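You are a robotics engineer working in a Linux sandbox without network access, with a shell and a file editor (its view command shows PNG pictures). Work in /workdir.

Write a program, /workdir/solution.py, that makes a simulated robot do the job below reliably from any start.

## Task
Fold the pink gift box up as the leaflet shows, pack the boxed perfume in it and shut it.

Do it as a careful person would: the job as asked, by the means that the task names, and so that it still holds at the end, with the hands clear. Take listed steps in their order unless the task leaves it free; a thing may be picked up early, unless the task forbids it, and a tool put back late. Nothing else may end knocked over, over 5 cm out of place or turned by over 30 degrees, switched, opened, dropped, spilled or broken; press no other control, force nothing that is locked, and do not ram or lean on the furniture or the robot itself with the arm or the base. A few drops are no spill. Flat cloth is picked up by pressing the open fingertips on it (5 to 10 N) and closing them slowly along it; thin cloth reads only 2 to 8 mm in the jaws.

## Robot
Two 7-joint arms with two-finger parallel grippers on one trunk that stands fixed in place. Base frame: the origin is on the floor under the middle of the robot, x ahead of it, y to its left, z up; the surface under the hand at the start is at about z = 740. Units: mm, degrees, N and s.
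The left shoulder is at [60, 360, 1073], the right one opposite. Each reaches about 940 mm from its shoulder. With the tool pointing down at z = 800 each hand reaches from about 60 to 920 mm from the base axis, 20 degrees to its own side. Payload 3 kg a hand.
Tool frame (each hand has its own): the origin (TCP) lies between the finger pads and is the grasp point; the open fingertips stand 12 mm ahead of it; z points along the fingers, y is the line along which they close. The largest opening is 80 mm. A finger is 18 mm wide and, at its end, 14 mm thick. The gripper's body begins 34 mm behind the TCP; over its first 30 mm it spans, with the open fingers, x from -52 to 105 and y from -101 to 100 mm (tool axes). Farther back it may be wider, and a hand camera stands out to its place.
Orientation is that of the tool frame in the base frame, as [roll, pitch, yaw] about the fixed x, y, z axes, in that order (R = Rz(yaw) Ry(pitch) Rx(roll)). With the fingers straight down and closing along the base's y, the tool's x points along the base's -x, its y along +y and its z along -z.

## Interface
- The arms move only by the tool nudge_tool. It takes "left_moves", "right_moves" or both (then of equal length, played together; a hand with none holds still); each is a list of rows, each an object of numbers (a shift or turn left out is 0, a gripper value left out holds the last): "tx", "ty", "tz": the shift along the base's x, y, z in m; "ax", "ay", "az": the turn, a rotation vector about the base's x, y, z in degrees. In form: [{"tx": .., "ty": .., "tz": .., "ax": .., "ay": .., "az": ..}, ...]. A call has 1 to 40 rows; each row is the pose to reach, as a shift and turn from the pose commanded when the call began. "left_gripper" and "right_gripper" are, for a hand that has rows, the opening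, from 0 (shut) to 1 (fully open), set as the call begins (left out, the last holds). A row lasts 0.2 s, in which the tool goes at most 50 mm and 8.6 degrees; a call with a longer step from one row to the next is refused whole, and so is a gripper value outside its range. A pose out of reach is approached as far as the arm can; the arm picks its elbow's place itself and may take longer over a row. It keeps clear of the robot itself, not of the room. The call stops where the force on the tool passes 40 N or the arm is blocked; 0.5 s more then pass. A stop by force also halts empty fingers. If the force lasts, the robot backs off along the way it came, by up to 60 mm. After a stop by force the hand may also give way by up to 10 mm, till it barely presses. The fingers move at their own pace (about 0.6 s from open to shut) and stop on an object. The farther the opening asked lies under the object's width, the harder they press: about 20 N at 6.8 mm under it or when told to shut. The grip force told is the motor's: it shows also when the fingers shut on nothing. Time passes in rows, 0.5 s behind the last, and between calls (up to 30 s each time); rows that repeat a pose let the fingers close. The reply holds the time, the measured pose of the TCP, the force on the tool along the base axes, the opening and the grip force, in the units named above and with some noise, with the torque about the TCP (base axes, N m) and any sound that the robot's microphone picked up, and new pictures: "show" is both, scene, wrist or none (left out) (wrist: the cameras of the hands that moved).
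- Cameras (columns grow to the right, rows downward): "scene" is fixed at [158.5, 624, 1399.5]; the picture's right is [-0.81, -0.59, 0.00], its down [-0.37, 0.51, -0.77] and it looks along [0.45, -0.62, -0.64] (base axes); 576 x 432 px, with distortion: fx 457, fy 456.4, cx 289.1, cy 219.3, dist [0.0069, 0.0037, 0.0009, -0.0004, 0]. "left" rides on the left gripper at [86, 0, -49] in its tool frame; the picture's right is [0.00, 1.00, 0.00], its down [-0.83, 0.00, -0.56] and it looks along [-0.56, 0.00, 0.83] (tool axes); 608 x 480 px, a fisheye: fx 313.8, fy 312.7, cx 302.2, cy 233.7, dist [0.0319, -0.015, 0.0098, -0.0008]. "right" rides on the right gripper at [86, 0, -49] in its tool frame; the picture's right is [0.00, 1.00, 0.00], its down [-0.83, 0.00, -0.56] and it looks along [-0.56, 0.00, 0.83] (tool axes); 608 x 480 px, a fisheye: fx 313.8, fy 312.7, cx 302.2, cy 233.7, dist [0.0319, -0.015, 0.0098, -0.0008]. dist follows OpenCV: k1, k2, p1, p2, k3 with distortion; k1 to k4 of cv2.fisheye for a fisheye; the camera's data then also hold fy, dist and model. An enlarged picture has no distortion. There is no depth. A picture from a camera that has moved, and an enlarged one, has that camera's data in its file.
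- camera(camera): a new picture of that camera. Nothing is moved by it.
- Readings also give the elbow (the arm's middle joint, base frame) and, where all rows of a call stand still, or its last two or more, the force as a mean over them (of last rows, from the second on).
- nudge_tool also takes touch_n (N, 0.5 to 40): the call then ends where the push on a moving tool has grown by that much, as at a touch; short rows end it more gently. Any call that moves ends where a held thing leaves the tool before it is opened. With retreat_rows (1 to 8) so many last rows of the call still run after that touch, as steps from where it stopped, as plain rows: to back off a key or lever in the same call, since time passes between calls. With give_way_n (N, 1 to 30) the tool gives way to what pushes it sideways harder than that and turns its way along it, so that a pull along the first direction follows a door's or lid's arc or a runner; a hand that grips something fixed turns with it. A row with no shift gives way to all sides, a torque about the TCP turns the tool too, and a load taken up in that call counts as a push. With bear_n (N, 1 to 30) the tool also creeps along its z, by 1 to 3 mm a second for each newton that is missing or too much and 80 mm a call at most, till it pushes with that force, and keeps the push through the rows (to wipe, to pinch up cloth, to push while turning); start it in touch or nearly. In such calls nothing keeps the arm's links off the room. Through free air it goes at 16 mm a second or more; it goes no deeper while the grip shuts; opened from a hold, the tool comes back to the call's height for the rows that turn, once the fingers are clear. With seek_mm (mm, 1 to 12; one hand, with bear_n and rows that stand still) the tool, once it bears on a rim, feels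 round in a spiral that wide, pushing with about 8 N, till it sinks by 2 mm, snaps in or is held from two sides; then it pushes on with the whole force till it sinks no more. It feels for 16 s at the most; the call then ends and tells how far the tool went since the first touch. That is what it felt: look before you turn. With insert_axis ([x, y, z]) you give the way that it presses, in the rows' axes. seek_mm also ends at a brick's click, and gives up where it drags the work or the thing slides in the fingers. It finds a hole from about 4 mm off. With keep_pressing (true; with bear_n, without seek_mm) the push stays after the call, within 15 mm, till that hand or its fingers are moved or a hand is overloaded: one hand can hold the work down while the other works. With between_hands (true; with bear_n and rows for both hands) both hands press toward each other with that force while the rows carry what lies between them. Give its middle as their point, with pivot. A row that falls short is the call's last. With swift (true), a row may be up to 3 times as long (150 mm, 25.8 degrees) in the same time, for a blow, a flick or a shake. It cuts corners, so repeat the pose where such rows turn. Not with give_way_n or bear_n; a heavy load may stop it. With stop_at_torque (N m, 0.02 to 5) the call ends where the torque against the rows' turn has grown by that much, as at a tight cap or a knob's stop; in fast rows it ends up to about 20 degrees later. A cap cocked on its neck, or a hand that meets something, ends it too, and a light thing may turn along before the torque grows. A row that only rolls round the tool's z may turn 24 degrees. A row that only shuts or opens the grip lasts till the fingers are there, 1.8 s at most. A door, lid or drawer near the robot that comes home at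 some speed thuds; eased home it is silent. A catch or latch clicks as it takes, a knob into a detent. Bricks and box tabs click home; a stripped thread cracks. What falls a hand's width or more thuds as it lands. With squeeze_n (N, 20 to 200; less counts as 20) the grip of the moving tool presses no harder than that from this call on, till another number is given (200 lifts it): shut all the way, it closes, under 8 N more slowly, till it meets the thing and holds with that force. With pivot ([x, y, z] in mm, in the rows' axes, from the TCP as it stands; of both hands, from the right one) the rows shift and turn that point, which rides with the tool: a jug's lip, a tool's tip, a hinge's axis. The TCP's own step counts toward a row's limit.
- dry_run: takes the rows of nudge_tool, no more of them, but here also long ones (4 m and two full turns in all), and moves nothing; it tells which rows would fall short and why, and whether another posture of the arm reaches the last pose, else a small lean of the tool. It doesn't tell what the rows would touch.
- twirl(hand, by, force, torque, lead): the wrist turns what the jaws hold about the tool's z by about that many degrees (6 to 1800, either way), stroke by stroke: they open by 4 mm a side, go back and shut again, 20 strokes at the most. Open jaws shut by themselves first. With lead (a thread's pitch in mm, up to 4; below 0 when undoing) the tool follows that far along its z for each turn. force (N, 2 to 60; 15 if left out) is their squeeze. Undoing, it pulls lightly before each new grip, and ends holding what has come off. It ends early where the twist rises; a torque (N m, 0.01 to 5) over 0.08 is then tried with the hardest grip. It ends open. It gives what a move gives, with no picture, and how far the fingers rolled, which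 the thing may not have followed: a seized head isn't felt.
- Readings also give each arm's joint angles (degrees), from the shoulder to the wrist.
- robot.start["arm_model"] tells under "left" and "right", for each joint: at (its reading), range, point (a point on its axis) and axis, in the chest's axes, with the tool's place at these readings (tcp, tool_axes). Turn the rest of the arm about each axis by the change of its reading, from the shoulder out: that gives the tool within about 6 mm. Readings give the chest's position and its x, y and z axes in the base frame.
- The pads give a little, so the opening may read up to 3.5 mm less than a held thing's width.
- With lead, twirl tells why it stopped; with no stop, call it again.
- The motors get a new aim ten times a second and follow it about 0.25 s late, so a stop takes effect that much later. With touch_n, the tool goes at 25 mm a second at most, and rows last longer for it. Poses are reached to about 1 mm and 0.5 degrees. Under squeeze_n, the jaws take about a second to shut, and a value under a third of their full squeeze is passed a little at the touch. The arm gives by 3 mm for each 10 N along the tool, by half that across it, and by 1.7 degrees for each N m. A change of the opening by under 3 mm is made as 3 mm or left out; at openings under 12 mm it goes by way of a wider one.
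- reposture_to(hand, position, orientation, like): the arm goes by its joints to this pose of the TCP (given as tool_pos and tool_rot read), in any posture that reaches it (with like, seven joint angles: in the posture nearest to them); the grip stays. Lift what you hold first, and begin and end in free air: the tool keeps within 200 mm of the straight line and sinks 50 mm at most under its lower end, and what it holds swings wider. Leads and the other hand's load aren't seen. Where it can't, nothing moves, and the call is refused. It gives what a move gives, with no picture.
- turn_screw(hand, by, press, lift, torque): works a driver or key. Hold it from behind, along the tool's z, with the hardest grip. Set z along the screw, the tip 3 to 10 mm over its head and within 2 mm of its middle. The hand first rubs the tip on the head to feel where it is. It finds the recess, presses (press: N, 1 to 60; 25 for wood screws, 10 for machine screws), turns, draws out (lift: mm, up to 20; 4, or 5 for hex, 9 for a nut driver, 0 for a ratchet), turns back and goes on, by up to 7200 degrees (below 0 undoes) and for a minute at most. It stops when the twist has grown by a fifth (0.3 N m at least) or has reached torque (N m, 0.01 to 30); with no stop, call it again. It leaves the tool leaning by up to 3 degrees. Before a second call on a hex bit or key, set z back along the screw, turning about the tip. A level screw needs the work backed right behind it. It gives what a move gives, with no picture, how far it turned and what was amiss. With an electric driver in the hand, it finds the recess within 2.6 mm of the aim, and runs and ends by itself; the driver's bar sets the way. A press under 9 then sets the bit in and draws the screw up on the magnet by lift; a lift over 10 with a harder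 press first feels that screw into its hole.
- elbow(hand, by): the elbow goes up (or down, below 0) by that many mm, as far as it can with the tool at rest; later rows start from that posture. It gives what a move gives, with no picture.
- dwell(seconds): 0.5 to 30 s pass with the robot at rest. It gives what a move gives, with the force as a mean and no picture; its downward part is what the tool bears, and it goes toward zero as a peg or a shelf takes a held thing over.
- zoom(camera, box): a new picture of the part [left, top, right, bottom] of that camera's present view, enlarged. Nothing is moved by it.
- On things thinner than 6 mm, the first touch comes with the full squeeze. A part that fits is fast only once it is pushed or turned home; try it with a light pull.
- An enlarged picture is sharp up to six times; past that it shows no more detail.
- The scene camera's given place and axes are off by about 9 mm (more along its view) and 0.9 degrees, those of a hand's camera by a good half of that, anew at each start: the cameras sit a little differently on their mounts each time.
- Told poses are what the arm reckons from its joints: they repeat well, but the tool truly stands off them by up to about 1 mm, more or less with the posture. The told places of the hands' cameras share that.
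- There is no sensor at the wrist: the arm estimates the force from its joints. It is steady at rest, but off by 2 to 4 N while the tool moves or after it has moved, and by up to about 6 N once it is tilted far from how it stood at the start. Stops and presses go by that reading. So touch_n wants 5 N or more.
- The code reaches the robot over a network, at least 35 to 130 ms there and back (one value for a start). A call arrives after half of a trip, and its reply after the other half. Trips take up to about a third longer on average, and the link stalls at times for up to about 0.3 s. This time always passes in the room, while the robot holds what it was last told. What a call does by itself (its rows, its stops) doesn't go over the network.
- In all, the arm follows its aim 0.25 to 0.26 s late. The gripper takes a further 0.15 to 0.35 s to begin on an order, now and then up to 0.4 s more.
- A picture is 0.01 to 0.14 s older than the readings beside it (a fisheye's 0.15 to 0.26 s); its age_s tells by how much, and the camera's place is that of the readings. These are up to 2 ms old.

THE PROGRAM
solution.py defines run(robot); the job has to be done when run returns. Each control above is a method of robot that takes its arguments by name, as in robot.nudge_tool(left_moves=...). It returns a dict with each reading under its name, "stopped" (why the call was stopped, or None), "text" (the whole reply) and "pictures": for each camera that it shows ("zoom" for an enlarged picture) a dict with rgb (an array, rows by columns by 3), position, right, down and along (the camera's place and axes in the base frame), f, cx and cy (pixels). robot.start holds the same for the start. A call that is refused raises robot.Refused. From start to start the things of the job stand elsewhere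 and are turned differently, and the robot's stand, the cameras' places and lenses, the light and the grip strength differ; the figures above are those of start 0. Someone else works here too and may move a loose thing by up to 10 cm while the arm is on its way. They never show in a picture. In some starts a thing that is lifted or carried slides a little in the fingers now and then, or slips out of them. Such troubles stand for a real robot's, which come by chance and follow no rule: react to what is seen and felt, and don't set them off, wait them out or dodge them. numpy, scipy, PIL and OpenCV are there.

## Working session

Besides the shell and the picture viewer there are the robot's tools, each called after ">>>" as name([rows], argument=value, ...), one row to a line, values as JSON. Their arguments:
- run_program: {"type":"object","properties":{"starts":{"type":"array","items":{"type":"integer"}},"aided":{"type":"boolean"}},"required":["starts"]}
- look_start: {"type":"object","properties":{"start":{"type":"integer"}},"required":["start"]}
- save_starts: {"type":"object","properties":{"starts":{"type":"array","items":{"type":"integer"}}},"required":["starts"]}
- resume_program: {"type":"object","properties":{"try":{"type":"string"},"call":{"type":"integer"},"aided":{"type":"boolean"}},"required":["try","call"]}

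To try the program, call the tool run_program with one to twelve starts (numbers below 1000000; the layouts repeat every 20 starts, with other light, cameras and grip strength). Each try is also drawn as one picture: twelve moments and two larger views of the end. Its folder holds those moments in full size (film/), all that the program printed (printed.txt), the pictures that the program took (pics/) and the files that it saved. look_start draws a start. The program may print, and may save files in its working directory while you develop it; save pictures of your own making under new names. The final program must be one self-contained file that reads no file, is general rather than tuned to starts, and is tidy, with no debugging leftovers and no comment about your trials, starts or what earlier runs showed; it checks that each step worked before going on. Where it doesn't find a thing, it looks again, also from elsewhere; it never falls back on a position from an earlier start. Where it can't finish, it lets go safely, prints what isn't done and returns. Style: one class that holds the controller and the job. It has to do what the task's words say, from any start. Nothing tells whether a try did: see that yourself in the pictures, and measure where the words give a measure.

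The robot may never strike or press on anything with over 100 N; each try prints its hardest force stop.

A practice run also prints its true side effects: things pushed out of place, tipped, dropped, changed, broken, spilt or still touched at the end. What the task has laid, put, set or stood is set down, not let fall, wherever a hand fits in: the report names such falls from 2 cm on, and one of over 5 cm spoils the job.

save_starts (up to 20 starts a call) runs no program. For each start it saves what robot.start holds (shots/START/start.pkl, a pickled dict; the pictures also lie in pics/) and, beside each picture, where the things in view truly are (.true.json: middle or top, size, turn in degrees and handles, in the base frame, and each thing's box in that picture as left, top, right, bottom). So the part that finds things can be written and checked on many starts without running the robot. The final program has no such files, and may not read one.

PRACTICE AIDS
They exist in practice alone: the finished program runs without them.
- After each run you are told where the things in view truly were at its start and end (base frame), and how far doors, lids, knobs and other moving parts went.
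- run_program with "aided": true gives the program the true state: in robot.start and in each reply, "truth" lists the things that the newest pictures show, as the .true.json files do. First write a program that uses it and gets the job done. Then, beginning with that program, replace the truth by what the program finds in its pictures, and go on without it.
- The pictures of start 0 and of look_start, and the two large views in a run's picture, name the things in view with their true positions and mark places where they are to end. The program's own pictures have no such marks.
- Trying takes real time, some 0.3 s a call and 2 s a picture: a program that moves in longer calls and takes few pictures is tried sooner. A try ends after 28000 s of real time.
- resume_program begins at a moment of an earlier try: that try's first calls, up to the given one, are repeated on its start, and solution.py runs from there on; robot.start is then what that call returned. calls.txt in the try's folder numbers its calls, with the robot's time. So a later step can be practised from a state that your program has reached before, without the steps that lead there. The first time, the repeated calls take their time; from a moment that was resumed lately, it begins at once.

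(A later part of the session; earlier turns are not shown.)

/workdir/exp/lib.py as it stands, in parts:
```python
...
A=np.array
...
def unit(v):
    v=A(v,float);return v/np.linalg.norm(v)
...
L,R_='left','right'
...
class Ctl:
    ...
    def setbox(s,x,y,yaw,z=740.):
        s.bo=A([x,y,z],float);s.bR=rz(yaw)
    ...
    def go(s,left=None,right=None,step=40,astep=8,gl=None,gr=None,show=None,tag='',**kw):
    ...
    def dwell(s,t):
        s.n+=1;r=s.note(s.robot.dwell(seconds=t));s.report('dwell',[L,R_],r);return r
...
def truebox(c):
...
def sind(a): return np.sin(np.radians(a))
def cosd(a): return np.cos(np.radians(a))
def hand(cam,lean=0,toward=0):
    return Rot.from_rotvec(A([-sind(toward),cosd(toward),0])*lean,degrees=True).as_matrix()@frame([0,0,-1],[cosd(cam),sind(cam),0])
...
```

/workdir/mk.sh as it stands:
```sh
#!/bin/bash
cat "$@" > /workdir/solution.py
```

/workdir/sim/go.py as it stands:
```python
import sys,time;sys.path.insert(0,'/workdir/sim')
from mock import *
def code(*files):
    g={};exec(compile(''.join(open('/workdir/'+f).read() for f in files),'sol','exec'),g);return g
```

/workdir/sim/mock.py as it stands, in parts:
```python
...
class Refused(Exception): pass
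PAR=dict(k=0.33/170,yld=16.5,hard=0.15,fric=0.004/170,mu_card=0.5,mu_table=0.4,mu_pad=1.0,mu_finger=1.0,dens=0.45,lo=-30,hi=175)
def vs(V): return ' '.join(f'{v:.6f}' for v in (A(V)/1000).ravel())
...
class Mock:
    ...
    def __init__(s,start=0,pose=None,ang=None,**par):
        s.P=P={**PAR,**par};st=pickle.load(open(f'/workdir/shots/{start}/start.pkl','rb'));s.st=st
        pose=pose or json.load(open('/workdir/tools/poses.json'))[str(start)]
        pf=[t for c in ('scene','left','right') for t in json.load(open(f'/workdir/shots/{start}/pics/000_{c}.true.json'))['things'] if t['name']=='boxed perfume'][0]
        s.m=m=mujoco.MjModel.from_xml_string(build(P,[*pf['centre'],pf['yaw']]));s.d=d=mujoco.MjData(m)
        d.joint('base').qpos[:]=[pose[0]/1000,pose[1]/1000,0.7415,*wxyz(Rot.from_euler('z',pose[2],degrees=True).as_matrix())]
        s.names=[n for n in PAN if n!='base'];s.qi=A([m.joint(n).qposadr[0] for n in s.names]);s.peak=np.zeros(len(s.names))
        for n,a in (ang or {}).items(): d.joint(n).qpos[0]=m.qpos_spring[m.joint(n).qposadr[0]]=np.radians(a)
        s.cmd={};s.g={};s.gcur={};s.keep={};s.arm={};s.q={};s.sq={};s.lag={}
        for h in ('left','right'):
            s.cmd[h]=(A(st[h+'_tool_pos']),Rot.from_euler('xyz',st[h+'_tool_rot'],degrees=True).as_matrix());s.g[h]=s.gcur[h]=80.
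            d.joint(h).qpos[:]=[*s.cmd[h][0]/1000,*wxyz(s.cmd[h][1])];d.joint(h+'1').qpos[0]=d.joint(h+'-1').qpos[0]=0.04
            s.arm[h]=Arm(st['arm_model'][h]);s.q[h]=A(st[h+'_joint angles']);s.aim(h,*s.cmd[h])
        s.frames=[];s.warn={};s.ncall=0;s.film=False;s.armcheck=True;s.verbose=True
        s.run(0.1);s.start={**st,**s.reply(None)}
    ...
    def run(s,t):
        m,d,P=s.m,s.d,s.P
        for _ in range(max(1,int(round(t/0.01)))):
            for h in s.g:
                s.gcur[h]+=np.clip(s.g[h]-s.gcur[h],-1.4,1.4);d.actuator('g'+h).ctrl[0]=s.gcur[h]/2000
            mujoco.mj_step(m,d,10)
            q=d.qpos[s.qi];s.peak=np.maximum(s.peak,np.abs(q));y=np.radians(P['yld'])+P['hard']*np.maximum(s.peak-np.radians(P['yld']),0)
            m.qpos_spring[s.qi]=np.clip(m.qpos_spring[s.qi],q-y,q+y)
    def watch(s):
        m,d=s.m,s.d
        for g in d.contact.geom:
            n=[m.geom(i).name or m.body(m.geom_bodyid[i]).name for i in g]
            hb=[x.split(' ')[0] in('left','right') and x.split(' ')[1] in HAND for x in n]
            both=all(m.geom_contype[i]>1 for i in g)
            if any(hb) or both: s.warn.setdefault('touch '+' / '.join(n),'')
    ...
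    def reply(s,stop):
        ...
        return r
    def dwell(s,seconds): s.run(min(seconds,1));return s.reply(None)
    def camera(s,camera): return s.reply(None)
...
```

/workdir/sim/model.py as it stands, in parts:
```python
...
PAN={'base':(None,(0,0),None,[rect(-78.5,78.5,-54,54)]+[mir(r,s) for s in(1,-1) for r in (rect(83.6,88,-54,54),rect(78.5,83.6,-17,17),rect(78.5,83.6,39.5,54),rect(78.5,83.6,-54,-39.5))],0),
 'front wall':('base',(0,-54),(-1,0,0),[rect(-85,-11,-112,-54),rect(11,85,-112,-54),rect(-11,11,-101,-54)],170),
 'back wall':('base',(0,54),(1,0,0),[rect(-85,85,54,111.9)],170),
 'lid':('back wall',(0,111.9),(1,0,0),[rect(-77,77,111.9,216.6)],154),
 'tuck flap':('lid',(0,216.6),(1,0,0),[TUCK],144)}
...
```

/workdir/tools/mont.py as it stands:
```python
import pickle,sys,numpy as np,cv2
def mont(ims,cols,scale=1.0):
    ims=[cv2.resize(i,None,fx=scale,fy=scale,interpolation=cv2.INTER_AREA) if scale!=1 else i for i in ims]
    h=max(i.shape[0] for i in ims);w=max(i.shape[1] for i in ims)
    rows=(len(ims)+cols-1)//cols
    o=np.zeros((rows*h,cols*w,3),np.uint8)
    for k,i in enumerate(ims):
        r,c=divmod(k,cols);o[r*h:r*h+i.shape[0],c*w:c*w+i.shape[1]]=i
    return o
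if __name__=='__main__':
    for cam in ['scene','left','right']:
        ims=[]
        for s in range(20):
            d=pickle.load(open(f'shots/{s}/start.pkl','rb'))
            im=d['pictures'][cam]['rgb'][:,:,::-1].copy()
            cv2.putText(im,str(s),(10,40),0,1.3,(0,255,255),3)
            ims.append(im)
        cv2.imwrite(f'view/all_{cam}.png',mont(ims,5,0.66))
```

```bash
cd /workdir && python3 - <<'E'
s=open('sim/mock.py').read()
s=s.replace("PAR=dict(k=0.33/170,yld=16.5,hard=0.15,fric=0.004/170,mu_card=0.5,mu_table=0.4,mu_pad=1.0,mu_finger=1.0,dens=0.45,lo=-30,hi=175)",
"PAR=dict(k=0.33/170,my=0.19/170,yld=12,set=0.65,tau=1.6,fric=0.003/170,mu_card=0.5,mu_table=0.38,mu_pad=1.0,mu_finger=0.7,dens=0.45,lo=-80,hi=175)")
old=s[s.index("            q=d.qpos[s.qi];s.peak"):s.index("    def watch")]
new='''            q=np.degrees(d.qpos[s.qi]);s.peak=np.maximum(s.peak,np.abs(q));y=P['yld'];el=y+(1-P['set'])*np.maximum(s.peak-y,0)
            m.jnt_stiffness[s.ji]=P['my']*s.ln/np.radians(el);r=np.degrees(m.qpos_spring[s.qi])
            up=P['set']*(q-y);dn=np.where(r>0,np.minimum(q+1.3*y,r),np.minimum(r,P['set']*(q+y)))
            tg=np.where((up>r)&(q-r>y),up,np.where(r-q>y,np.minimum(dn,r),r))
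            m.qpos_spring[s.qi]=np.radians(r+(tg-r)*0.01/P['tau'])
'''
s=s.replace(old,new)
s=s.replace("s.peak=np.zeros(len(s.names))","s.peak=np.zeros(len(s.names));s.ji=A([m.joint(n).id for n in s.names]);s.ln=A([PAN[n][4] for n in s.names])")
s=s.replace("=m.qpos_spring[m.joint(n).qposadr[0]]=np.radians(a)","=m.qpos_spring[m.joint(n).qposadr[0]]=np.radians(a);s.peak[s.names.index(n)]=abs(a)/P['set']+12")
s=s.replace("def dwell(s,seconds): s.run(min(seconds,1));return s.reply(None)","def dwell(s,seconds): s.run(min(seconds,6));return s.reply(None)")
open('sim/mock.py','w').write(s)
E
cat > exp/s0.py <<'E'
def square(c,tx,ty):
    truebox(c);R=hand(-90)
    P=lambda s,z:c.at([s*178,0,z],R)
    c.go(left=c.travel(L,P(-1,60),100),right=c.travel(R_,P(1,60),100),gl=0,gr=0,tag=None)
    c.go(left=[P(-1,z) for z in (30,12,5,2,0)],right=[P(1,z) for z in (30,12,5,2,0)],tag='press')
    y0=np.degrees(np.arctan2(c.bR[1,0],c.bR[0,0]));o0=c.bo.copy();pl=[];pr=[]
    for t in np.linspace(0,1,7)[1:]:
        c.setbox(o0[0]+(tx-o0[0])*t,o0[1]+(ty-o0[1])*t,y0+(-90-y0)*t);pl.append(P(-1,0));pr.append(P(1,0))
    c.go(left=pl,right=pr,step=20,astep=5,tag='drag')
    c.go(left=c.up(L,40),right=c.up(R_,40),tag=None);print(truebox(c))
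def hold(c,h,p,R,n=25):
    c.go(**{h:[c.at([p[0],p[1],z],R) for z in (12,6,4,3)]},tag=None)
    c.go(**{h:[c.cmd[h]]*5},bear_n=n,insert_axis=[0,0,-1],keep_pressing=True,tag='hold');print(truebox(c))
def front_hold(c):
    R=hand(-270)
    c.go(left=c.travel(L,c.at([-20,26,30],R),30),right=c.travel(R_,c.at([30,-135,40],hand(-90)),100),gl=80,gr=0,tag=None)
    hold(c,L,[-20,26],R)
E
cat > exp/e12.py <<'E'
def run(robot):
    c=Ctl(robot)
    square(c,505,180);front_hold(c)
    for name,R,loc,g,X in (('narrow',hand(-90),(-8.7,0,12),0,30),('back',hand(0),(0,-13.5,12),0,60),('pad',hand(0,3,-90),(0,38,12),76,60)):
        P=lambda y,z:c.at([X,y,z],R,loc)
        c.go(right=[P(-125,25),P(-118,8),P(-117,2),P(-116,0.6+(g>0)*0.5)],gr=g,tag=None)
        for pre in (5,3):
            z0=0.6+(g>0)*0.5;r=58.3-pre
            c.go(right=[P(-54-r,z0)]*3,tag=f'{name} {pre}')
            c.go(right=[P(-54-r*cosd(a),z0+r*sind(a)) for a in (4,8,12)],tag='lift')
            c.go(right=[c.cmd[R_]]*6,tag='wait')
            c.go(right=[P(-118,14),P(-118,3),P(-116,z0)],tag=None);print(truebox(c))
        c.go(right=P(-125,25),tag=None)
E
cat > /tmp/t.py <<'E'
import sys;sys.path.insert(0,'/workdir/sim')
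from go import *
m=Mock(0);code('exp/lib.py','exp/s0.py','exp/e12.py')['run'](m)
E
python3 /tmp/t.py; ./mk.sh exp/lib.py exp/s0.py exp/e12.py
```

```text
[2] press t=4 L p=-178,0,15 e=-0.0,0.0,2.9 F=-0,0,10 o=0 R p=178,0,15 e=0.0,0.0,2.9 F=0,0,10 o=-0 |  | 532,153,742 -80 0
[3] drag t=6 L p=-177,-0,15 e=1.1,-0.2,2.9 F=4,-1,10 o=-0 R p=178,1,15 e=0.3,0.9,3.0 F=1,3,10 o=-0 |  | 506,179,742 -89 0
[506.1 178.5 -89.6]
    !! {'arms close': (-14, 4, 8)}
    !! {'arms close': (-14, 4, 8)}
    !! {'arms close': (-12, 4, 8)}
    !! {'arms close': (-11, 4, 8)}
[8] hold t=17 L p=-20,26,15 e=0.0,0.0,0.0 F=-0,0,25 o=80 |  | 506,179,741 -89 0
[506.1 178.5 -89.6]
    !! {'arms close': (-11, 4, 8)}
    !! {'arms close': (2, 4, 5)}
[10] narrow 5 t=19 R p=31,-119,13 e=0.5,-3.4,0.0 F=2,-12,0 o=-0 |  | 507,179,741 -89 0
    !! {'arms close': (2, 4, 5)}
[11] lift t=21 R p=31,-118,23 e=0.5,-3.5,-0.2 F=2,-12,-1 o=-0 | F=11 | 507,179,741 -89 0
    !! {'arms close': (1, 4, 5)}
[12] wait t=23 R p=30,-118,23 e=0.5,-3.4,-0.2 F=2,-12,-1 o=-0 | F=10 | 507,179,741 -89 0
    !! {'arms close': (4, 4, 8)}
[507.4 178.6 -89.2]
    !! {'arms close': (1, 4, 5)}
[14] narrow 3 t=25 R p=30,-121,13 e=-0.2,-2.5,0.0 F=-1,-9,0 o=0 |  | 507,179,741 -89 0
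    !! {'arms close': (1, 4, 5)}
[15] lift t=26 R p=30,-119,24 e=-0.0,-2.7,-0.4 F=-0,-9,-1 o=0 | F=11 | 508,179,741 -89 0
    !! {'arms close': (0, 4, 5)}
[16] wait t=28 R p=30,-119,24 e=0.0,-2.7,-0.4 F=0,-9,-1 o=0 | F=11 | 508,179,741 -89 0
    !! {'arms close': (3, 4, 5)}
[507.6 178.5 -89.1]
    !! {'arms close': (3, 4, 8)}
    !! {'arms close': (8, 4, 8)}
    !! {'arms close': (13, 7, 7)}
[20] back 5 t=35 R p=60,-124,13 e=0.3,-3.0,0.1 F=1,-11,0 o=-2 |  | 508,178,741 -89 0
    !! {'arms close': (13, 7, 7)}
[21] lift t=36 R p=60,-123,23 e=0.4,-2.9,-0.3 F=1,-10,-1 o=-2 | F=10 | 508,178,741 -89 0
    !! {'arms close': (13, 7, 7)}
[22] wait t=38 R p=60,-122,23 e=0.3,-2.8,-0.3 F=1,-10,-1 o=-2 | F=10 | 508,178,741 -89 0
    !! {'arms close': (20, 7, 7)}
[508.3 178.4 -88.7]
    !! {'arms close': (13, 7, 7)}
[24] back 3 t=40 R p=60,-125,13 e=-0.2,-1.9,0.0 F=-1,-7,0 o=-1 |  | 508,178,741 -89 0
    !! {'arms close': (13, 7, 7)}
[25] lift t=41 R p=60,-124,24 e=-0.1,-2.0,-0.5 F=-0,-7,-2 o=-1 | F=11 | 508,178,741 -89 0
    !! {'arms close': (13, 7, 7)}
[26] wait t=43 R p=60,-124,24 e=-0.0,-2.0,-0.4 F=-0,-7,-2 o=-1 | F=10 | 508,178,741 -89 0
    !! {'arms close': (18, 7, 7)}
[508.3 178.4 -88.7]
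    !! {'arms close': (-7, 7, 7), 'touch left pilot / right body': ''}
    !! {'touch left pilot / right body': '', 'arms close': (-8, 7, 7)}
  OFF right [-9.7 -0.7  3.9] 4.932023096068374 
[30] pad 5 t=48 R p=60,-80,19 e=0.4,-9.7,3.9 F=2,-34,14 o=77 |  | 510,178,741 -88 0
    !! {'touch left body / right body': '', 'touch left pilot / right body': '', 'arms close': (-8, 7, 7)}
  OFF right [-8.3 -0.9 -3.5] 3.7172234892993132 
[31] lift t=49 R p=61,-77,23 e=0.7,-8.3,-3.5 F=3,-29,-12 o=76 |  | 511,178,741 -87 0
    !! {'touch left pilot / right body': '', 'arms close': (-8, 7, 7)}
  OFF right [-8.3 -0.9 -3.5] 3.6874431421411753 
[32] wait t=51 R p=61,-77,23 e=0.7,-8.3,-3.5 F=2,-29,-12 o=76 |  | 512,178,741 -87 0
    !! {'touch left pilot / right body': '', 'arms close': (-6, 7, 7)}
[511.5 177.9 -87.4]
    !! {'touch left pilot / right body': '', 'arms close': (-8, 7, 7)}
  OFF right [-9.9  0.4  3.7] 4.641595841776881 
[34] pad 3 t=53 R p=59,-82,19 e=-0.8,-9.9,3.7 F=-3,-34,13 o=77 |  | 512,178,741 -87 0
    !! {'touch left body / right body': '', 'touch left pilot / right body': '', 'arms close': (-8, 7, 7)}
  OFF right [-8.8 -0.9 -3.9] 3.672946005892967 
[35] lift t=54 R p=61,-80,23 e=0.5,-8.9,-3.9 F=2,-31,-14 o=76 |  | 513,177,741 -86 0
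    !! {'touch left pilot / right body': '', 'arms close': (-8, 7, 7), 'touch left body / right body': ''}
  OFF right [-8.6 -0.7 -3.9] 3.6834951061555343 
[36] wait t=56 R p=60,-79,23 e=0.3,-8.7,-3.9 F=2,-31,-14 o=76 |  | 513,177,741 -86 0
    !! {'touch left pilot / right body': '', 'arms close': (-7, 7, 7)}
  OFF right [-7.3 -0.3  3.4] 4.267112759192177 
[512.8 177.4 -86.5]
    !! {'touch left pilot / right body': '', 'arms close': (-2, 7, 7)}
[38] None t=58 R p=59,-96,30 e=0.0,0.0,0.0 F=-1,-13,-6 o=76 STOP stopped in row 1 (right hand): the force on the tool passed its limit at 40 N |  | 512,177,741 -87 0
```

```bash
cd /workdir && python3 - <<'E'
s=open('exp/s0.py').read()
s=s[:s.index('def hold')]+'''def hold(c,h,p,R,n=25,loc=(0,0,12),k=0.6):
    c.go(**{h:[c.at([p[0],p[1],z],R,loc) for z in (12,6,4,3)]},tag=None)
    ax=unit(k*c.cmd[h][1][:,2]+(1-k)*A([0,0,-1.]))
    c.go(**{h:[c.cmd[h]]*5},bear_n=n,insert_axis=[float(v) for v in ax],keep_pressing=True,tag='hold');print(truebox(c))
def front_hold(c):
    R=hand(-270,20,90)
    c.go(left=c.travel(L,c.at([-30,26,30],R),30),right=c.travel(R_,c.at([45,-135,40],hand(-90)),100),gl=80,gr=0,tag=None)
    hold(c,L,[-30,26],R,loc=(6,0,12))
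'''
open('exp/s0.py','w').write(s)
s=open('exp/e12.py').read()
s=s.replace(",('pad',hand(0,3,-90),(0,38,12),76,60)","").replace("(-8.7,0,12),0,30)","(-8.7,0,12),0,45)").replace("0,60))","0,50))")
open('exp/e12.py','w').write(s)
E
python3 /tmp/t.py | grep -A1 '!!'; ./mk.sh exp/lib.py exp/s0.py exp/e12.py
```

```text
(no output)
```

>>> run_program(starts=[0], aided=true)

```text
start 0: the program ran to its end; ended at 44 s after 28 calls; force stops 0; side effects: gift box is still touched; picture: runs/018_start0/film.png
truly, at the start (base frame, mm): pink gift box middle [532.0, 153.0, 741.0], turned -80.0 degrees; boxed perfume middle [581.0, -165.0, 756.0], turned 160.0 degrees; pink gift box inside top [536.0, 154.0, 743.0], turned -80.0 degrees; pink gift box left wall top middle [505.0, 301.0, 741.0], turned to 0.0 degrees (shut 90.0, open 0.0); pink gift box left outer wall middle [511.0, 269.0, 741.0], turned to -0.0 degrees (shut 90.0, open 0.0); pink gift box left front ear middle [432.0, 245.0, 741.0], turned to -0.0 degrees (shut 90.0, open 0.0); pink gift box left inner wall middle [499.0, 332.0, 741.0], turned to 0.0 degrees (shut 90.0, open 0.0); pink gift box left back ear middle [593.0, 275.0, 741.0], turned to 0.0 degrees (shut 90.0, open 0.0); pink gift box front wall middle [451.0, 138.0, 741.0], turned to 0.0 degrees (shut 90.0, open 0.0); pink gift box back wall middle [614.0, 168.0, 741.0], turned to -0.0 degrees (shut 90.0, open 0.0); pink gift box left lid wing middle [677.0, 280.0, 741.0], turned to 0.0 degrees (shut 90.0, open 0.0); pink gift box lid middle [694.0, 183.0, 741.0], turned to -0.0 degrees (shut 90.0, open 0.0); pink gift box right front ear middle [472.0, 32.0, 741.0], turned to -0.0 degrees (shut 90.0, open 0.0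); pink gift box right outer wall middle [553.0, 38.0, 741.0], turned to -0.0 degrees (shut 90.0, open 0.0); pink gift box right back ear middle [632.0, 61.0, 741.0], turned to 0.0 degrees (shut 90.0, open 0.0); pink gift box right wall top middle [559.0, 6.0, 741.0], turned to 0.0 degrees (shut 90.0, open 0.0)
truly, at the end (base frame, mm): pink gift box middle [512.0, 177.0, 741.0], turned -88.0 degrees; boxed perfume middle [581.0, -165.0, 756.0], turned 160.0 degrees; pink gift box inside top [516.0, 177.0, 743.0], turned -88.0 degrees; pink gift box back wall middle [595.0, 179.0, 741.0], turned to 0.0 degrees (shut 90.0, open 0.0); pink gift box front wall middle [429.0, 175.0, 741.0], turned to -0.0 degrees (shut 90.0, open 0.0); pink gift box right front ear middle [433.0, 66.0, 742.0], turned to 0.0 degrees (shut 90.0, open 0.0); pink gift box left outer wall middle [508.0, 295.0, 742.0], turned to 0.0 degrees (shut 90.0, open 0.0); pink gift box left back ear middle [590.0, 288.0, 742.0], turned to 0.0 degrees (shut 90.0, open 0.0); pink gift box left wall top middle [508.0, 327.0, 742.0], turned to -0.1 degrees (shut 90.0, open 0.0); pink gift box left front ear middle [427.0, 284.0, 742.0], turned to 0.0 degrees (shut 90.0, open 0.0); pink gift box lid middle [676.0, 181.0, 742.0], turned to -0.0 degrees (shut 90.0, open 0.0); pink gift box right outer wall middle [515.0, 60.0, 742.0], turned to 0.0 degrees (shut 90.0, open 0.0); pink gift box right back ear middle [596.0, 71.0, 742.0], turned to 0.0 degrees (shut 90.0, open 0.0); pink gift box left inner wall middle [507.0, 359.0, 742.0], turned to 0.1 degrees (shut 90.0, open 0.0); pink gift box left lid wing middle [674.0, 280.0, 742.0], turned to 0.0 degrees (shut 90.0, open 0.0); pink gift box right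 wall top middle [515.0, 27.0, 742.0], turned to -0.0 degrees (shut 90.0, open 0.0)
truly, parts that move: pink gift box left wall top turns from 90 (shut) to 0 (open) degrees: 0 at the start, -0.1 to 0 on the way, -0.1 at the end; pink gift box left outer wall turns from 90 (shut) to 0 (open) degrees: -0 at the start, -0 to -0 on the way, 0 at the end; pink gift box left front ear turns from 90 (shut) to 0 (open) degrees: -0 at the start, -0 to -0 on the way, 0 at the end; pink gift box left inner wall turns from 90 (shut) to 0 (open) degrees: 0 at the start, 0 to 0.1 on the way, 0.1 at the end; pink gift box left back ear turns from 90 (shut) to 0 (open) degrees: 0 at the start, 0 to 0 on the way, 0 at the end; pink gift box front wall turns from 90 (shut) to 0 (open) degrees: 0 at the start, 0 to 10.3 on the way, -0 at the end; pink gift box back wall turns from 90 (shut) to 0 (open) degrees: -0 at the start, -0 to -0 on the way, 0 at the end; pink gift box left lid wing turns from 90 (shut) to 0 (open) degrees: 0 at the start, 0 to 0 on the way, 0 at the end
[2] press t=5 L p=-178,-0,15 e=-0.2,-0.1,3.1 F=1,-1,9 o=0 R p=178,1,15 e=-0.3,0.6,3.2 F=1,-0,6 o=0 |  | 532,153,742 -80 0
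[3] drag t=6 L p=-177,0,15 e=1.2,0.2,3.1 F=4,-0,8 o=0 R p=179,1,15 e=0.6,1.2,2.9 F=2,2,7 o=0 |  | 510,177,742 -89 0
[510.1 177.6 -88.9]
[8] hold t=16 L p=-30,25,17 e=0.0,0.0,0.0 F=-3,-5,27 o=80 |  | 510,178,741 -89 0
[510.1 177.6 -88.9]
[10] narrow 5 t=19 R p=45,-120,13 e=0.0,-3.7,0.1 F=1,-9,1 o=0 |  | 511,177,741 -89 0
[11] lift t=20 R p=45,-115,24 e=-0.1,-0.3,0.1 F=1,1,-3 o=0 | F=1 | 511,177,741 -89 0
[12] wait t=22 R p=45,-115,24 e=-0.2,-0.4,0.0 F=1,1,-3 o=0 | F=1 | 511,177,741 -89 0
[511.1 177.4 -88.9]
[14] narrow 3 t=24 R p=45,-120,12 e=0.2,-2.1,-0.4 F=2,-5,-1 o=0 |  | 511,177,741 -89 0
[15] lift t=26 R p=45,-117,24 e=-0.1,-0.3,-0.3 F=1,1,0 o=0 | F=1 | 511,177,741 -89 0
[16] wait t=27 R p=45,-117,24 e=-0.0,-0.6,-0.1 F=1,1,-0 o=0 | F=1 | 511,177,741 -89 0
[511.2 177.1 -88.7]
[20] back 5 t=34 R p=50,-124,12 e=-0.2,-3.5,-0.4 F=3,-9,1 o=0 |  | 511,177,741 -89 0
[21] lift t=35 R p=50,-123,22 e=-0.2,-3.0,-1.8 F=0,-6,-3 o=0 | F=10 | 511,177,741 -89 0
[22] wait t=37 R p=50,-123,22 e=-0.2,-2.9,-1.7 F=1,-6,-2 o=0 | F=10 | 511,177,741 -89 0
[511.4 177.1 -88.7]
[24] back 3 t=39 R p=51,-125,13 e=0.6,-1.7,0.1 F=1,-7,-0 o=0 |  | 512,177,741 -88 0
[25] lift t=40 R p=50,-124,23 e=0.3,-2.4,-1.5 F=-1,-5,-4 o=0 | F=8 | 512,177,741 -88 0
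[26] wait t=42 R p=50,-124,23 e=0.3,-2.3,-1.4 F=-0,-5,-4 o=0 | F=8 | 512,177,741 -88 0
[511.9 177.  -88.7]
```

```bash
cd /workdir && ls && ls exp sim tools runs && cat exp/lib.py && cat exp/s0.py && cat mk.sh p.sh
```

```text
exp
mk.sh
p.sh
pics
runs
shots
sim
solution.py
start0
tools
view
exp:
e1.py
e10.py
e11.py
e12.py
e2.py
e3.py
e4.py
e5.py
e6.py
e7.py
e8.py
e9.py
lib.py
s0.py

runs:
002_start16
003_start0
004_start0
005_start0
006_start0
007_start0
008_start0
009_start0
009_start11
010_start0
011_start0
012_start0
013_start0
014_start0
015_start0
016_start0
017_start0
018_start0

sim:
go.py
mock.py
model.py

tools:
geom_fit.py
mont.py
ortho.py
plan_all.py
poses.json
room.py
import numpy as np, cv2, pickle, json
from scipy.spatial.transform import Rotation as Rot, Slerp
np.set_printoptions(precision=1,suppress=True,linewidth=200)
A=np.array
def fm(v,n=1): return ','.join(f'{x+0:.{n}f}' for x in v)
def unit(v):
    v=A(v,float);return v/np.linalg.norm(v)
def rx(d): return Rot.from_euler('x',d,degrees=True).as_matrix()
def ry(d): return Rot.from_euler('y',d,degrees=True).as_matrix()
def rz(d): return Rot.from_euler('z',d,degrees=True).as_matrix()
def frame(z,x):
    z=unit(z);x=A(x,float);x=unit(x-z*(x@z));return np.column_stack([x,np.cross(z,x),z])
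DOWN=frame([0,0,-1],[-1,0,0])
L,R_='left','right'
def ang(Ra,Rb): return np.degrees(np.linalg.norm(Rot.from_matrix(Ra@Rb.T).as_rotvec()))
class Ctl:
    def __init__(s,robot):
        s.robot=robot;s.last=robot.start;s.cmd={h:s.meas(h) for h in (L,R_)};s.T={};s.n=0
        s.note(robot.start)
    def note(s,r):
        if 'left_tool_pos' in r: s.last=r
        s.now={}
        for t in r.get('truth',[]) or []:
            n=t['name'].replace('pink gift box ','');s.T[n]=t;s.now[n]=t
        return r
    def meas(s,h):
        return A(s.last[h+'_tool_pos'],float),Rot.from_euler('xyz',s.last[h+'_tool_rot'],degrees=True).as_matrix()
    def setbox(s,x,y,yaw,z=740.):
        s.bo=A([x,y,z],float);s.bR=rz(yaw)
    def W(s,p,R=None):
        return (s.bo+s.bR@A(p,float),s.bR@R) if R is not None else s.bo+s.bR@A(p,float)
    def B(s,p): return s.bR.T@(A(p,float)-s.bo)
    def rows(s,paths,step,astep):
        n=max(len(p) for p in paths.values())
        cur={h:s.cmd[h] for h in paths};out={h:[] for h in paths}
        for i in range(n):
            k=1;tg={}
            for h,p in paths.items():
                tg[h]=p[min(i,len(p)-1)]
                k=max(k,int(np.ceil(np.linalg.norm(tg[h][0]-cur[h][0])/step-1e-6)),int(np.ceil(ang(tg[h][1],cur[h][1])/astep-1e-6)))
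            for h in paths:
                rv=Rot.from_matrix(tg[h][1]@cur[h][1].T).as_rotvec()
                for j in range(1,k+1):
                    out[h].append((cur[h][0]+(tg[h][0]-cur[h][0])*j/k,Rot.from_rotvec(rv*j/k).as_matrix()@cur[h][1]))
                cur[h]=tg[h]
        return out
    def enc(s,h,poses):
        p0,R0=s.cmd[h];o=[]
        for p,R in poses:
            d=(p-p0)/1000;rv=Rot.from_matrix(R@R0.T).as_rotvec(degrees=True)
            o.append(dict(tx=float(d[0]),ty=float(d[1]),tz=float(d[2]),ax=float(rv[0]),ay=float(rv[1]),az=float(rv[2])))
        return o
    def go(s,left=None,right=None,step=40,astep=8,gl=None,gr=None,show=None,tag='',**kw):
        paths={}
        for h,p,g in ((L,left,gl),(R_,right,gr)):
            if p is None and g is not None: p=[s.cmd[h]]*4
            if p is not None: paths[h]=[p] if isinstance(p,tuple) else list(p)
        rows=s.rows(paths,step,astep);n=len(next(iter(rows.values())));i=0
        while i<n:
            j=min(n,i+40)
            for k in range(i,j):
                if any(ang(rows[h][k][1],s.cmd[h][1])>170 for h in rows): j=k;break
            a=dict(kw)
            for h in rows: a[h+'_moves']=s.enc(h,rows[h][i:j])
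            if gl is not None: a['left_gripper']=gl/80
            if gr is not None: a['right_gripper']=gr/80
            if show and j==n: a['show']=show
            r=s.note(s.robot.nudge_tool(**a));s.n+=1
            for h in rows: s.cmd[h]=rows[h][j-1]
            i=j
            soft=any(k in kw for k in ('bear_n','give_way_n'))
            if r['stopped'] or soft:
                for h in rows: s.cmd[h]=s.meas(h)
            else:
                for h in rows:
                    if np.linalg.norm(s.meas(h)[0]-s.cmd[h][0])>8: print('  OFF',h,s.meas(h)[0]-s.cmd[h][0],ang(s.meas(h)[1],s.cmd[h][1]),r['text'][:300].split('clock')[0])
            if r['stopped']: break
        if tag is not None or r['stopped']: s.report(tag,list(rows),r)
        return r
    def report(s,tag,hs,r):
        o=f'[{s.n}] {tag} t={r["clock"]:.0f}'
        for h in hs:
            if hasattr(s,'bo'): o+=f' {h[0].upper()} p={fm(s.B(s.meas(h)[0]),0)} e={fm(s.bR.T@(s.meas(h)[0]-s.cmd[h][0]))} F={fm(s.bR.T@A(r[h+"_wrist_force"]),0)} o={r[h+"_opening"]:.0f}'
            else: o+=f' {h[0].upper()} p={s.meas(h)[0]} F={r[h+"_wrist_force"]}'
        if r['stopped']: o+=' STOP '+str(r['stopped']).replace('the force on the tool changed by as much as was asked','touch').split(';')[0][:110]
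        for k in r:
            if 'sound' in k or 'heard' in k: o+=f' {k}={r[k]}'
        print(o,s.angles(False) if s.now else '')
    SHORT={'front wall':'F','back wall':'B','lid':'LID','tuck flap':'TUCK','left front ear':'lfe','right front ear':'rfe','left back ear':'lbe','right back ear':'rbe','left outer wall':'lo','right outer wall':'ro','left wall top':'lt','right wall top':'rt','left inner wall':'li','right inner wall':'ri','left lid wing':'lw','right lid wing':'rw'}
    def angles(s,pr=True):
        o=' '.join(f'{v}={s.now[k]["now"]:.0f}' for k,v in s.SHORT.items() if k in s.now and abs(s.now[k]['now'])>0.5)
        b=s.now.get('pink gift box')
        o=f"| {o} | {fm(b['centre'],0)} {b['yaw']:.0f} {b['tilt']}" if b else '| '+o
        if pr: print('      ',o)
        return o
    def cam(s,c='scene'):
        r=s.note(s.robot.camera(camera=c));s.n+=1;print(f'[{s.n}] cam {c}');s.angles();return r
    def zoom(s,c,box):
        s.n+=1;return s.note(s.robot.zoom(camera=c,box=[int(b) for b in box]))
    def dwell(s,t):
        s.n+=1;r=s.note(s.robot.dwell(seconds=t));s.report('dwell',[L,R_],r);return r
def project(pic,P):
    P=np.atleast_2d(P)-A(pic['position']);x=P@A(pic['right']);y=P@A(pic['down']);z=P@A(pic['along'])
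    f=pic['f'];fy=pic.get('fy',f);d=pic.get('dist')
    if pic.get('model')=='fisheye':
        r=np.hypot(x,y)+1e-12;t=np.arctan2(r,z);t=t*(1+d[0]*t**2+d[1]*t**4+d[2]*t**6+d[3]*t**8);u=x/r*t;v=y/r*t
    else:
        u=x/z;v=y/z
        if d is not None:
            r2=u*u+v*v;k=1+d[0]*r2+d[1]*r2**2+d[4]*r2**3
            u,v=u*k+2*d[2]*u*v+d[3]*(r2+2*u*u),v*k+d[2]*(r2+2*v*v)+2*d[3]*u*v
    return np.column_stack([pic['cx']+f*u,pic['cy']+fy*v])
def truebox(c):
    M={'pink gift box':('centre',(0,0)),'front wall':('pivot',(0.15,-54)),'back wall':('pivot',(-0.1,54)),'left outer wall':('pivot',(-88.3,-0.3)),'right outer wall':('pivot',(88.25,0.05)),'inside':('top',(-0.1,3.9))}
    a=[];b=[]
    for n,(k,p) in M.items():
        if n in c.now: a.append(p);b.append(c.now[n][k][:2])
    for n,p,par in (('left wall top',(-146.2,-0.5),['left outer wall']),('right wall top',(146.3,0.2),['right outer wall']),('lid',(-0.3,111.9),['back wall'])):
        if n in c.now and all(q in c.now for q in par):
            t=np.radians(c.now[par[0]]['now']);p0=A(M[par[0]][1]);a.append(p0+(A(p)-p0)*np.cos(t));b.append(c.now[n]['pivot'][:2])
    a=A(a);b=A(b);a0=a-a.mean(0);b0=b-b.mean(0)
    y=np.degrees(np.arctan2((a0[:,0]*b0[:,1]-a0[:,1]*b0[:,0]).sum(),(a0*b0).sum()))
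    o=b.mean(0)-rz(y)[:2,:2]@a.mean(0);c.setbox(o[0],o[1],y);return A([o[0],o[1],y])
def sind(a): return np.sin(np.radians(a))
def cosd(a): return np.cos(np.radians(a))
def hand(cam,lean=0,toward=0):
    return Rot.from_rotvec(A([-sind(toward),cosd(toward),0])*lean,degrees=True).as_matrix()@frame([0,0,-1],[cosd(cam),sind(cam),0])
def _at(s,p,R,loc=(0,0,12)): return s.W(A(p,float)-R@A(loc,float),R)
Ctl.at=_at
def _up(s,h,z): return (s.cmd[h][0]+A([0,0,z]),s.cmd[h][1])
Ctl.up=_up
def _yawof(s,h):
    R=s.bR.T@s.cmd[h][1];z=R[:,2];ax=np.cross(z,[0,0,-1]);n=np.linalg.norm(ax)
    if n>1e-9: R=Rot.from_rotvec(ax/n*np.arctan2(n,-z[2])).as_matrix()@R
    a=np.degrees(np.arctan2(R[1,0],R[0,0]));lo=-345 if h==L else -195
    return (a-lo)%360+lo
def _travel(s,h,tgt,z=130):
    """up, over (turning the safe way round), to above the target"""
    p0,R0=s.cmd[h];a0=_yawof(s,h);keep=s.cmd[h];s.cmd[h]=tgt;a1=_yawof(s,h);s.cmd[h]=keep
    zz=max(740+z,tgt[0][2]);pa=A([p0[0],p0[1],max(zz,p0[2])]);pb=A([tgt[0][0],tgt[0][1],zz])
    Rm=s.bR@hand((a0+a1)/2) if abs(a1-a0)>100 else Rot.from_rotvec(Rot.from_matrix(tgt[1]@R0.T).as_rotvec()/2).as_matrix()@R0
    return [(pa,R0),((pa+pb)/2,Rm),(pb,tgt[1])]
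Ctl.travel=_travel
def square(c,tx,ty):
    truebox(c);R=hand(-90)
    P=lambda s,z:c.at([s*178,0,z],R)
    c.go(left=c.travel(L,P(-1,60),100),right=c.travel(R_,P(1,60),100),gl=0,gr=0,tag=None)
    c.go(left=[P(-1,z) for z in (30,12,5,2,0)],right=[P(1,z) for z in (30,12,5,2,0)],tag='press')
    y0=np.degrees(np.arctan2(c.bR[1,0],c.bR[0,0]));o0=c.bo.copy();pl=[];pr=[]
    for t in np.linspace(0,1,7)[1:]:
        c.setbox(o0[0]+(tx-o0[0])*t,o0[1]+(ty-o0[1])*t,y0+(-90-y0)*t);pl.append(P(-1,0));pr.append(P(1,0))
    c.go(left=pl,right=pr,step=20,astep=5,tag='drag')
    c.go(left=c.up(L,40),right=c.up(R_,40),tag=None);print(truebox(c))
def hold(c,h,p,R,n=25,loc=(0,0,12),k=0.6):
    c.go(**{h:[c.at([p[0],p[1],z],R,loc) for z in (12,6,4,3)]},tag=None)
    ax=unit(k*c.cmd[h][1][:,2]+(1-k)*A([0,0,-1.]))
    c.go(**{h:[c.cmd[h]]*5},bear_n=n,insert_axis=[float(v) for v in ax],keep_pressing=True,tag='hold');print(truebox(c))
def front_hold(c):
    R=hand(-270,20,90)
    c.go(left=c.travel(L,c.at([-30,26,30],R),30),right=c.travel(R_,c.at([45,-135,40],hand(-90)),100),gl=80,gr=0,tag=None)
    hold(c,L,[-30,26],R,loc=(6,0,12))
#!/bin/bash
cat "$@" > /workdir/solution.py
#!/bin/bash
d=$(ls -d /workdir/runs/* | tail -${1:-1} | head -1); echo $d; cut -c1-${2:-230} $d/printed.txt
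```

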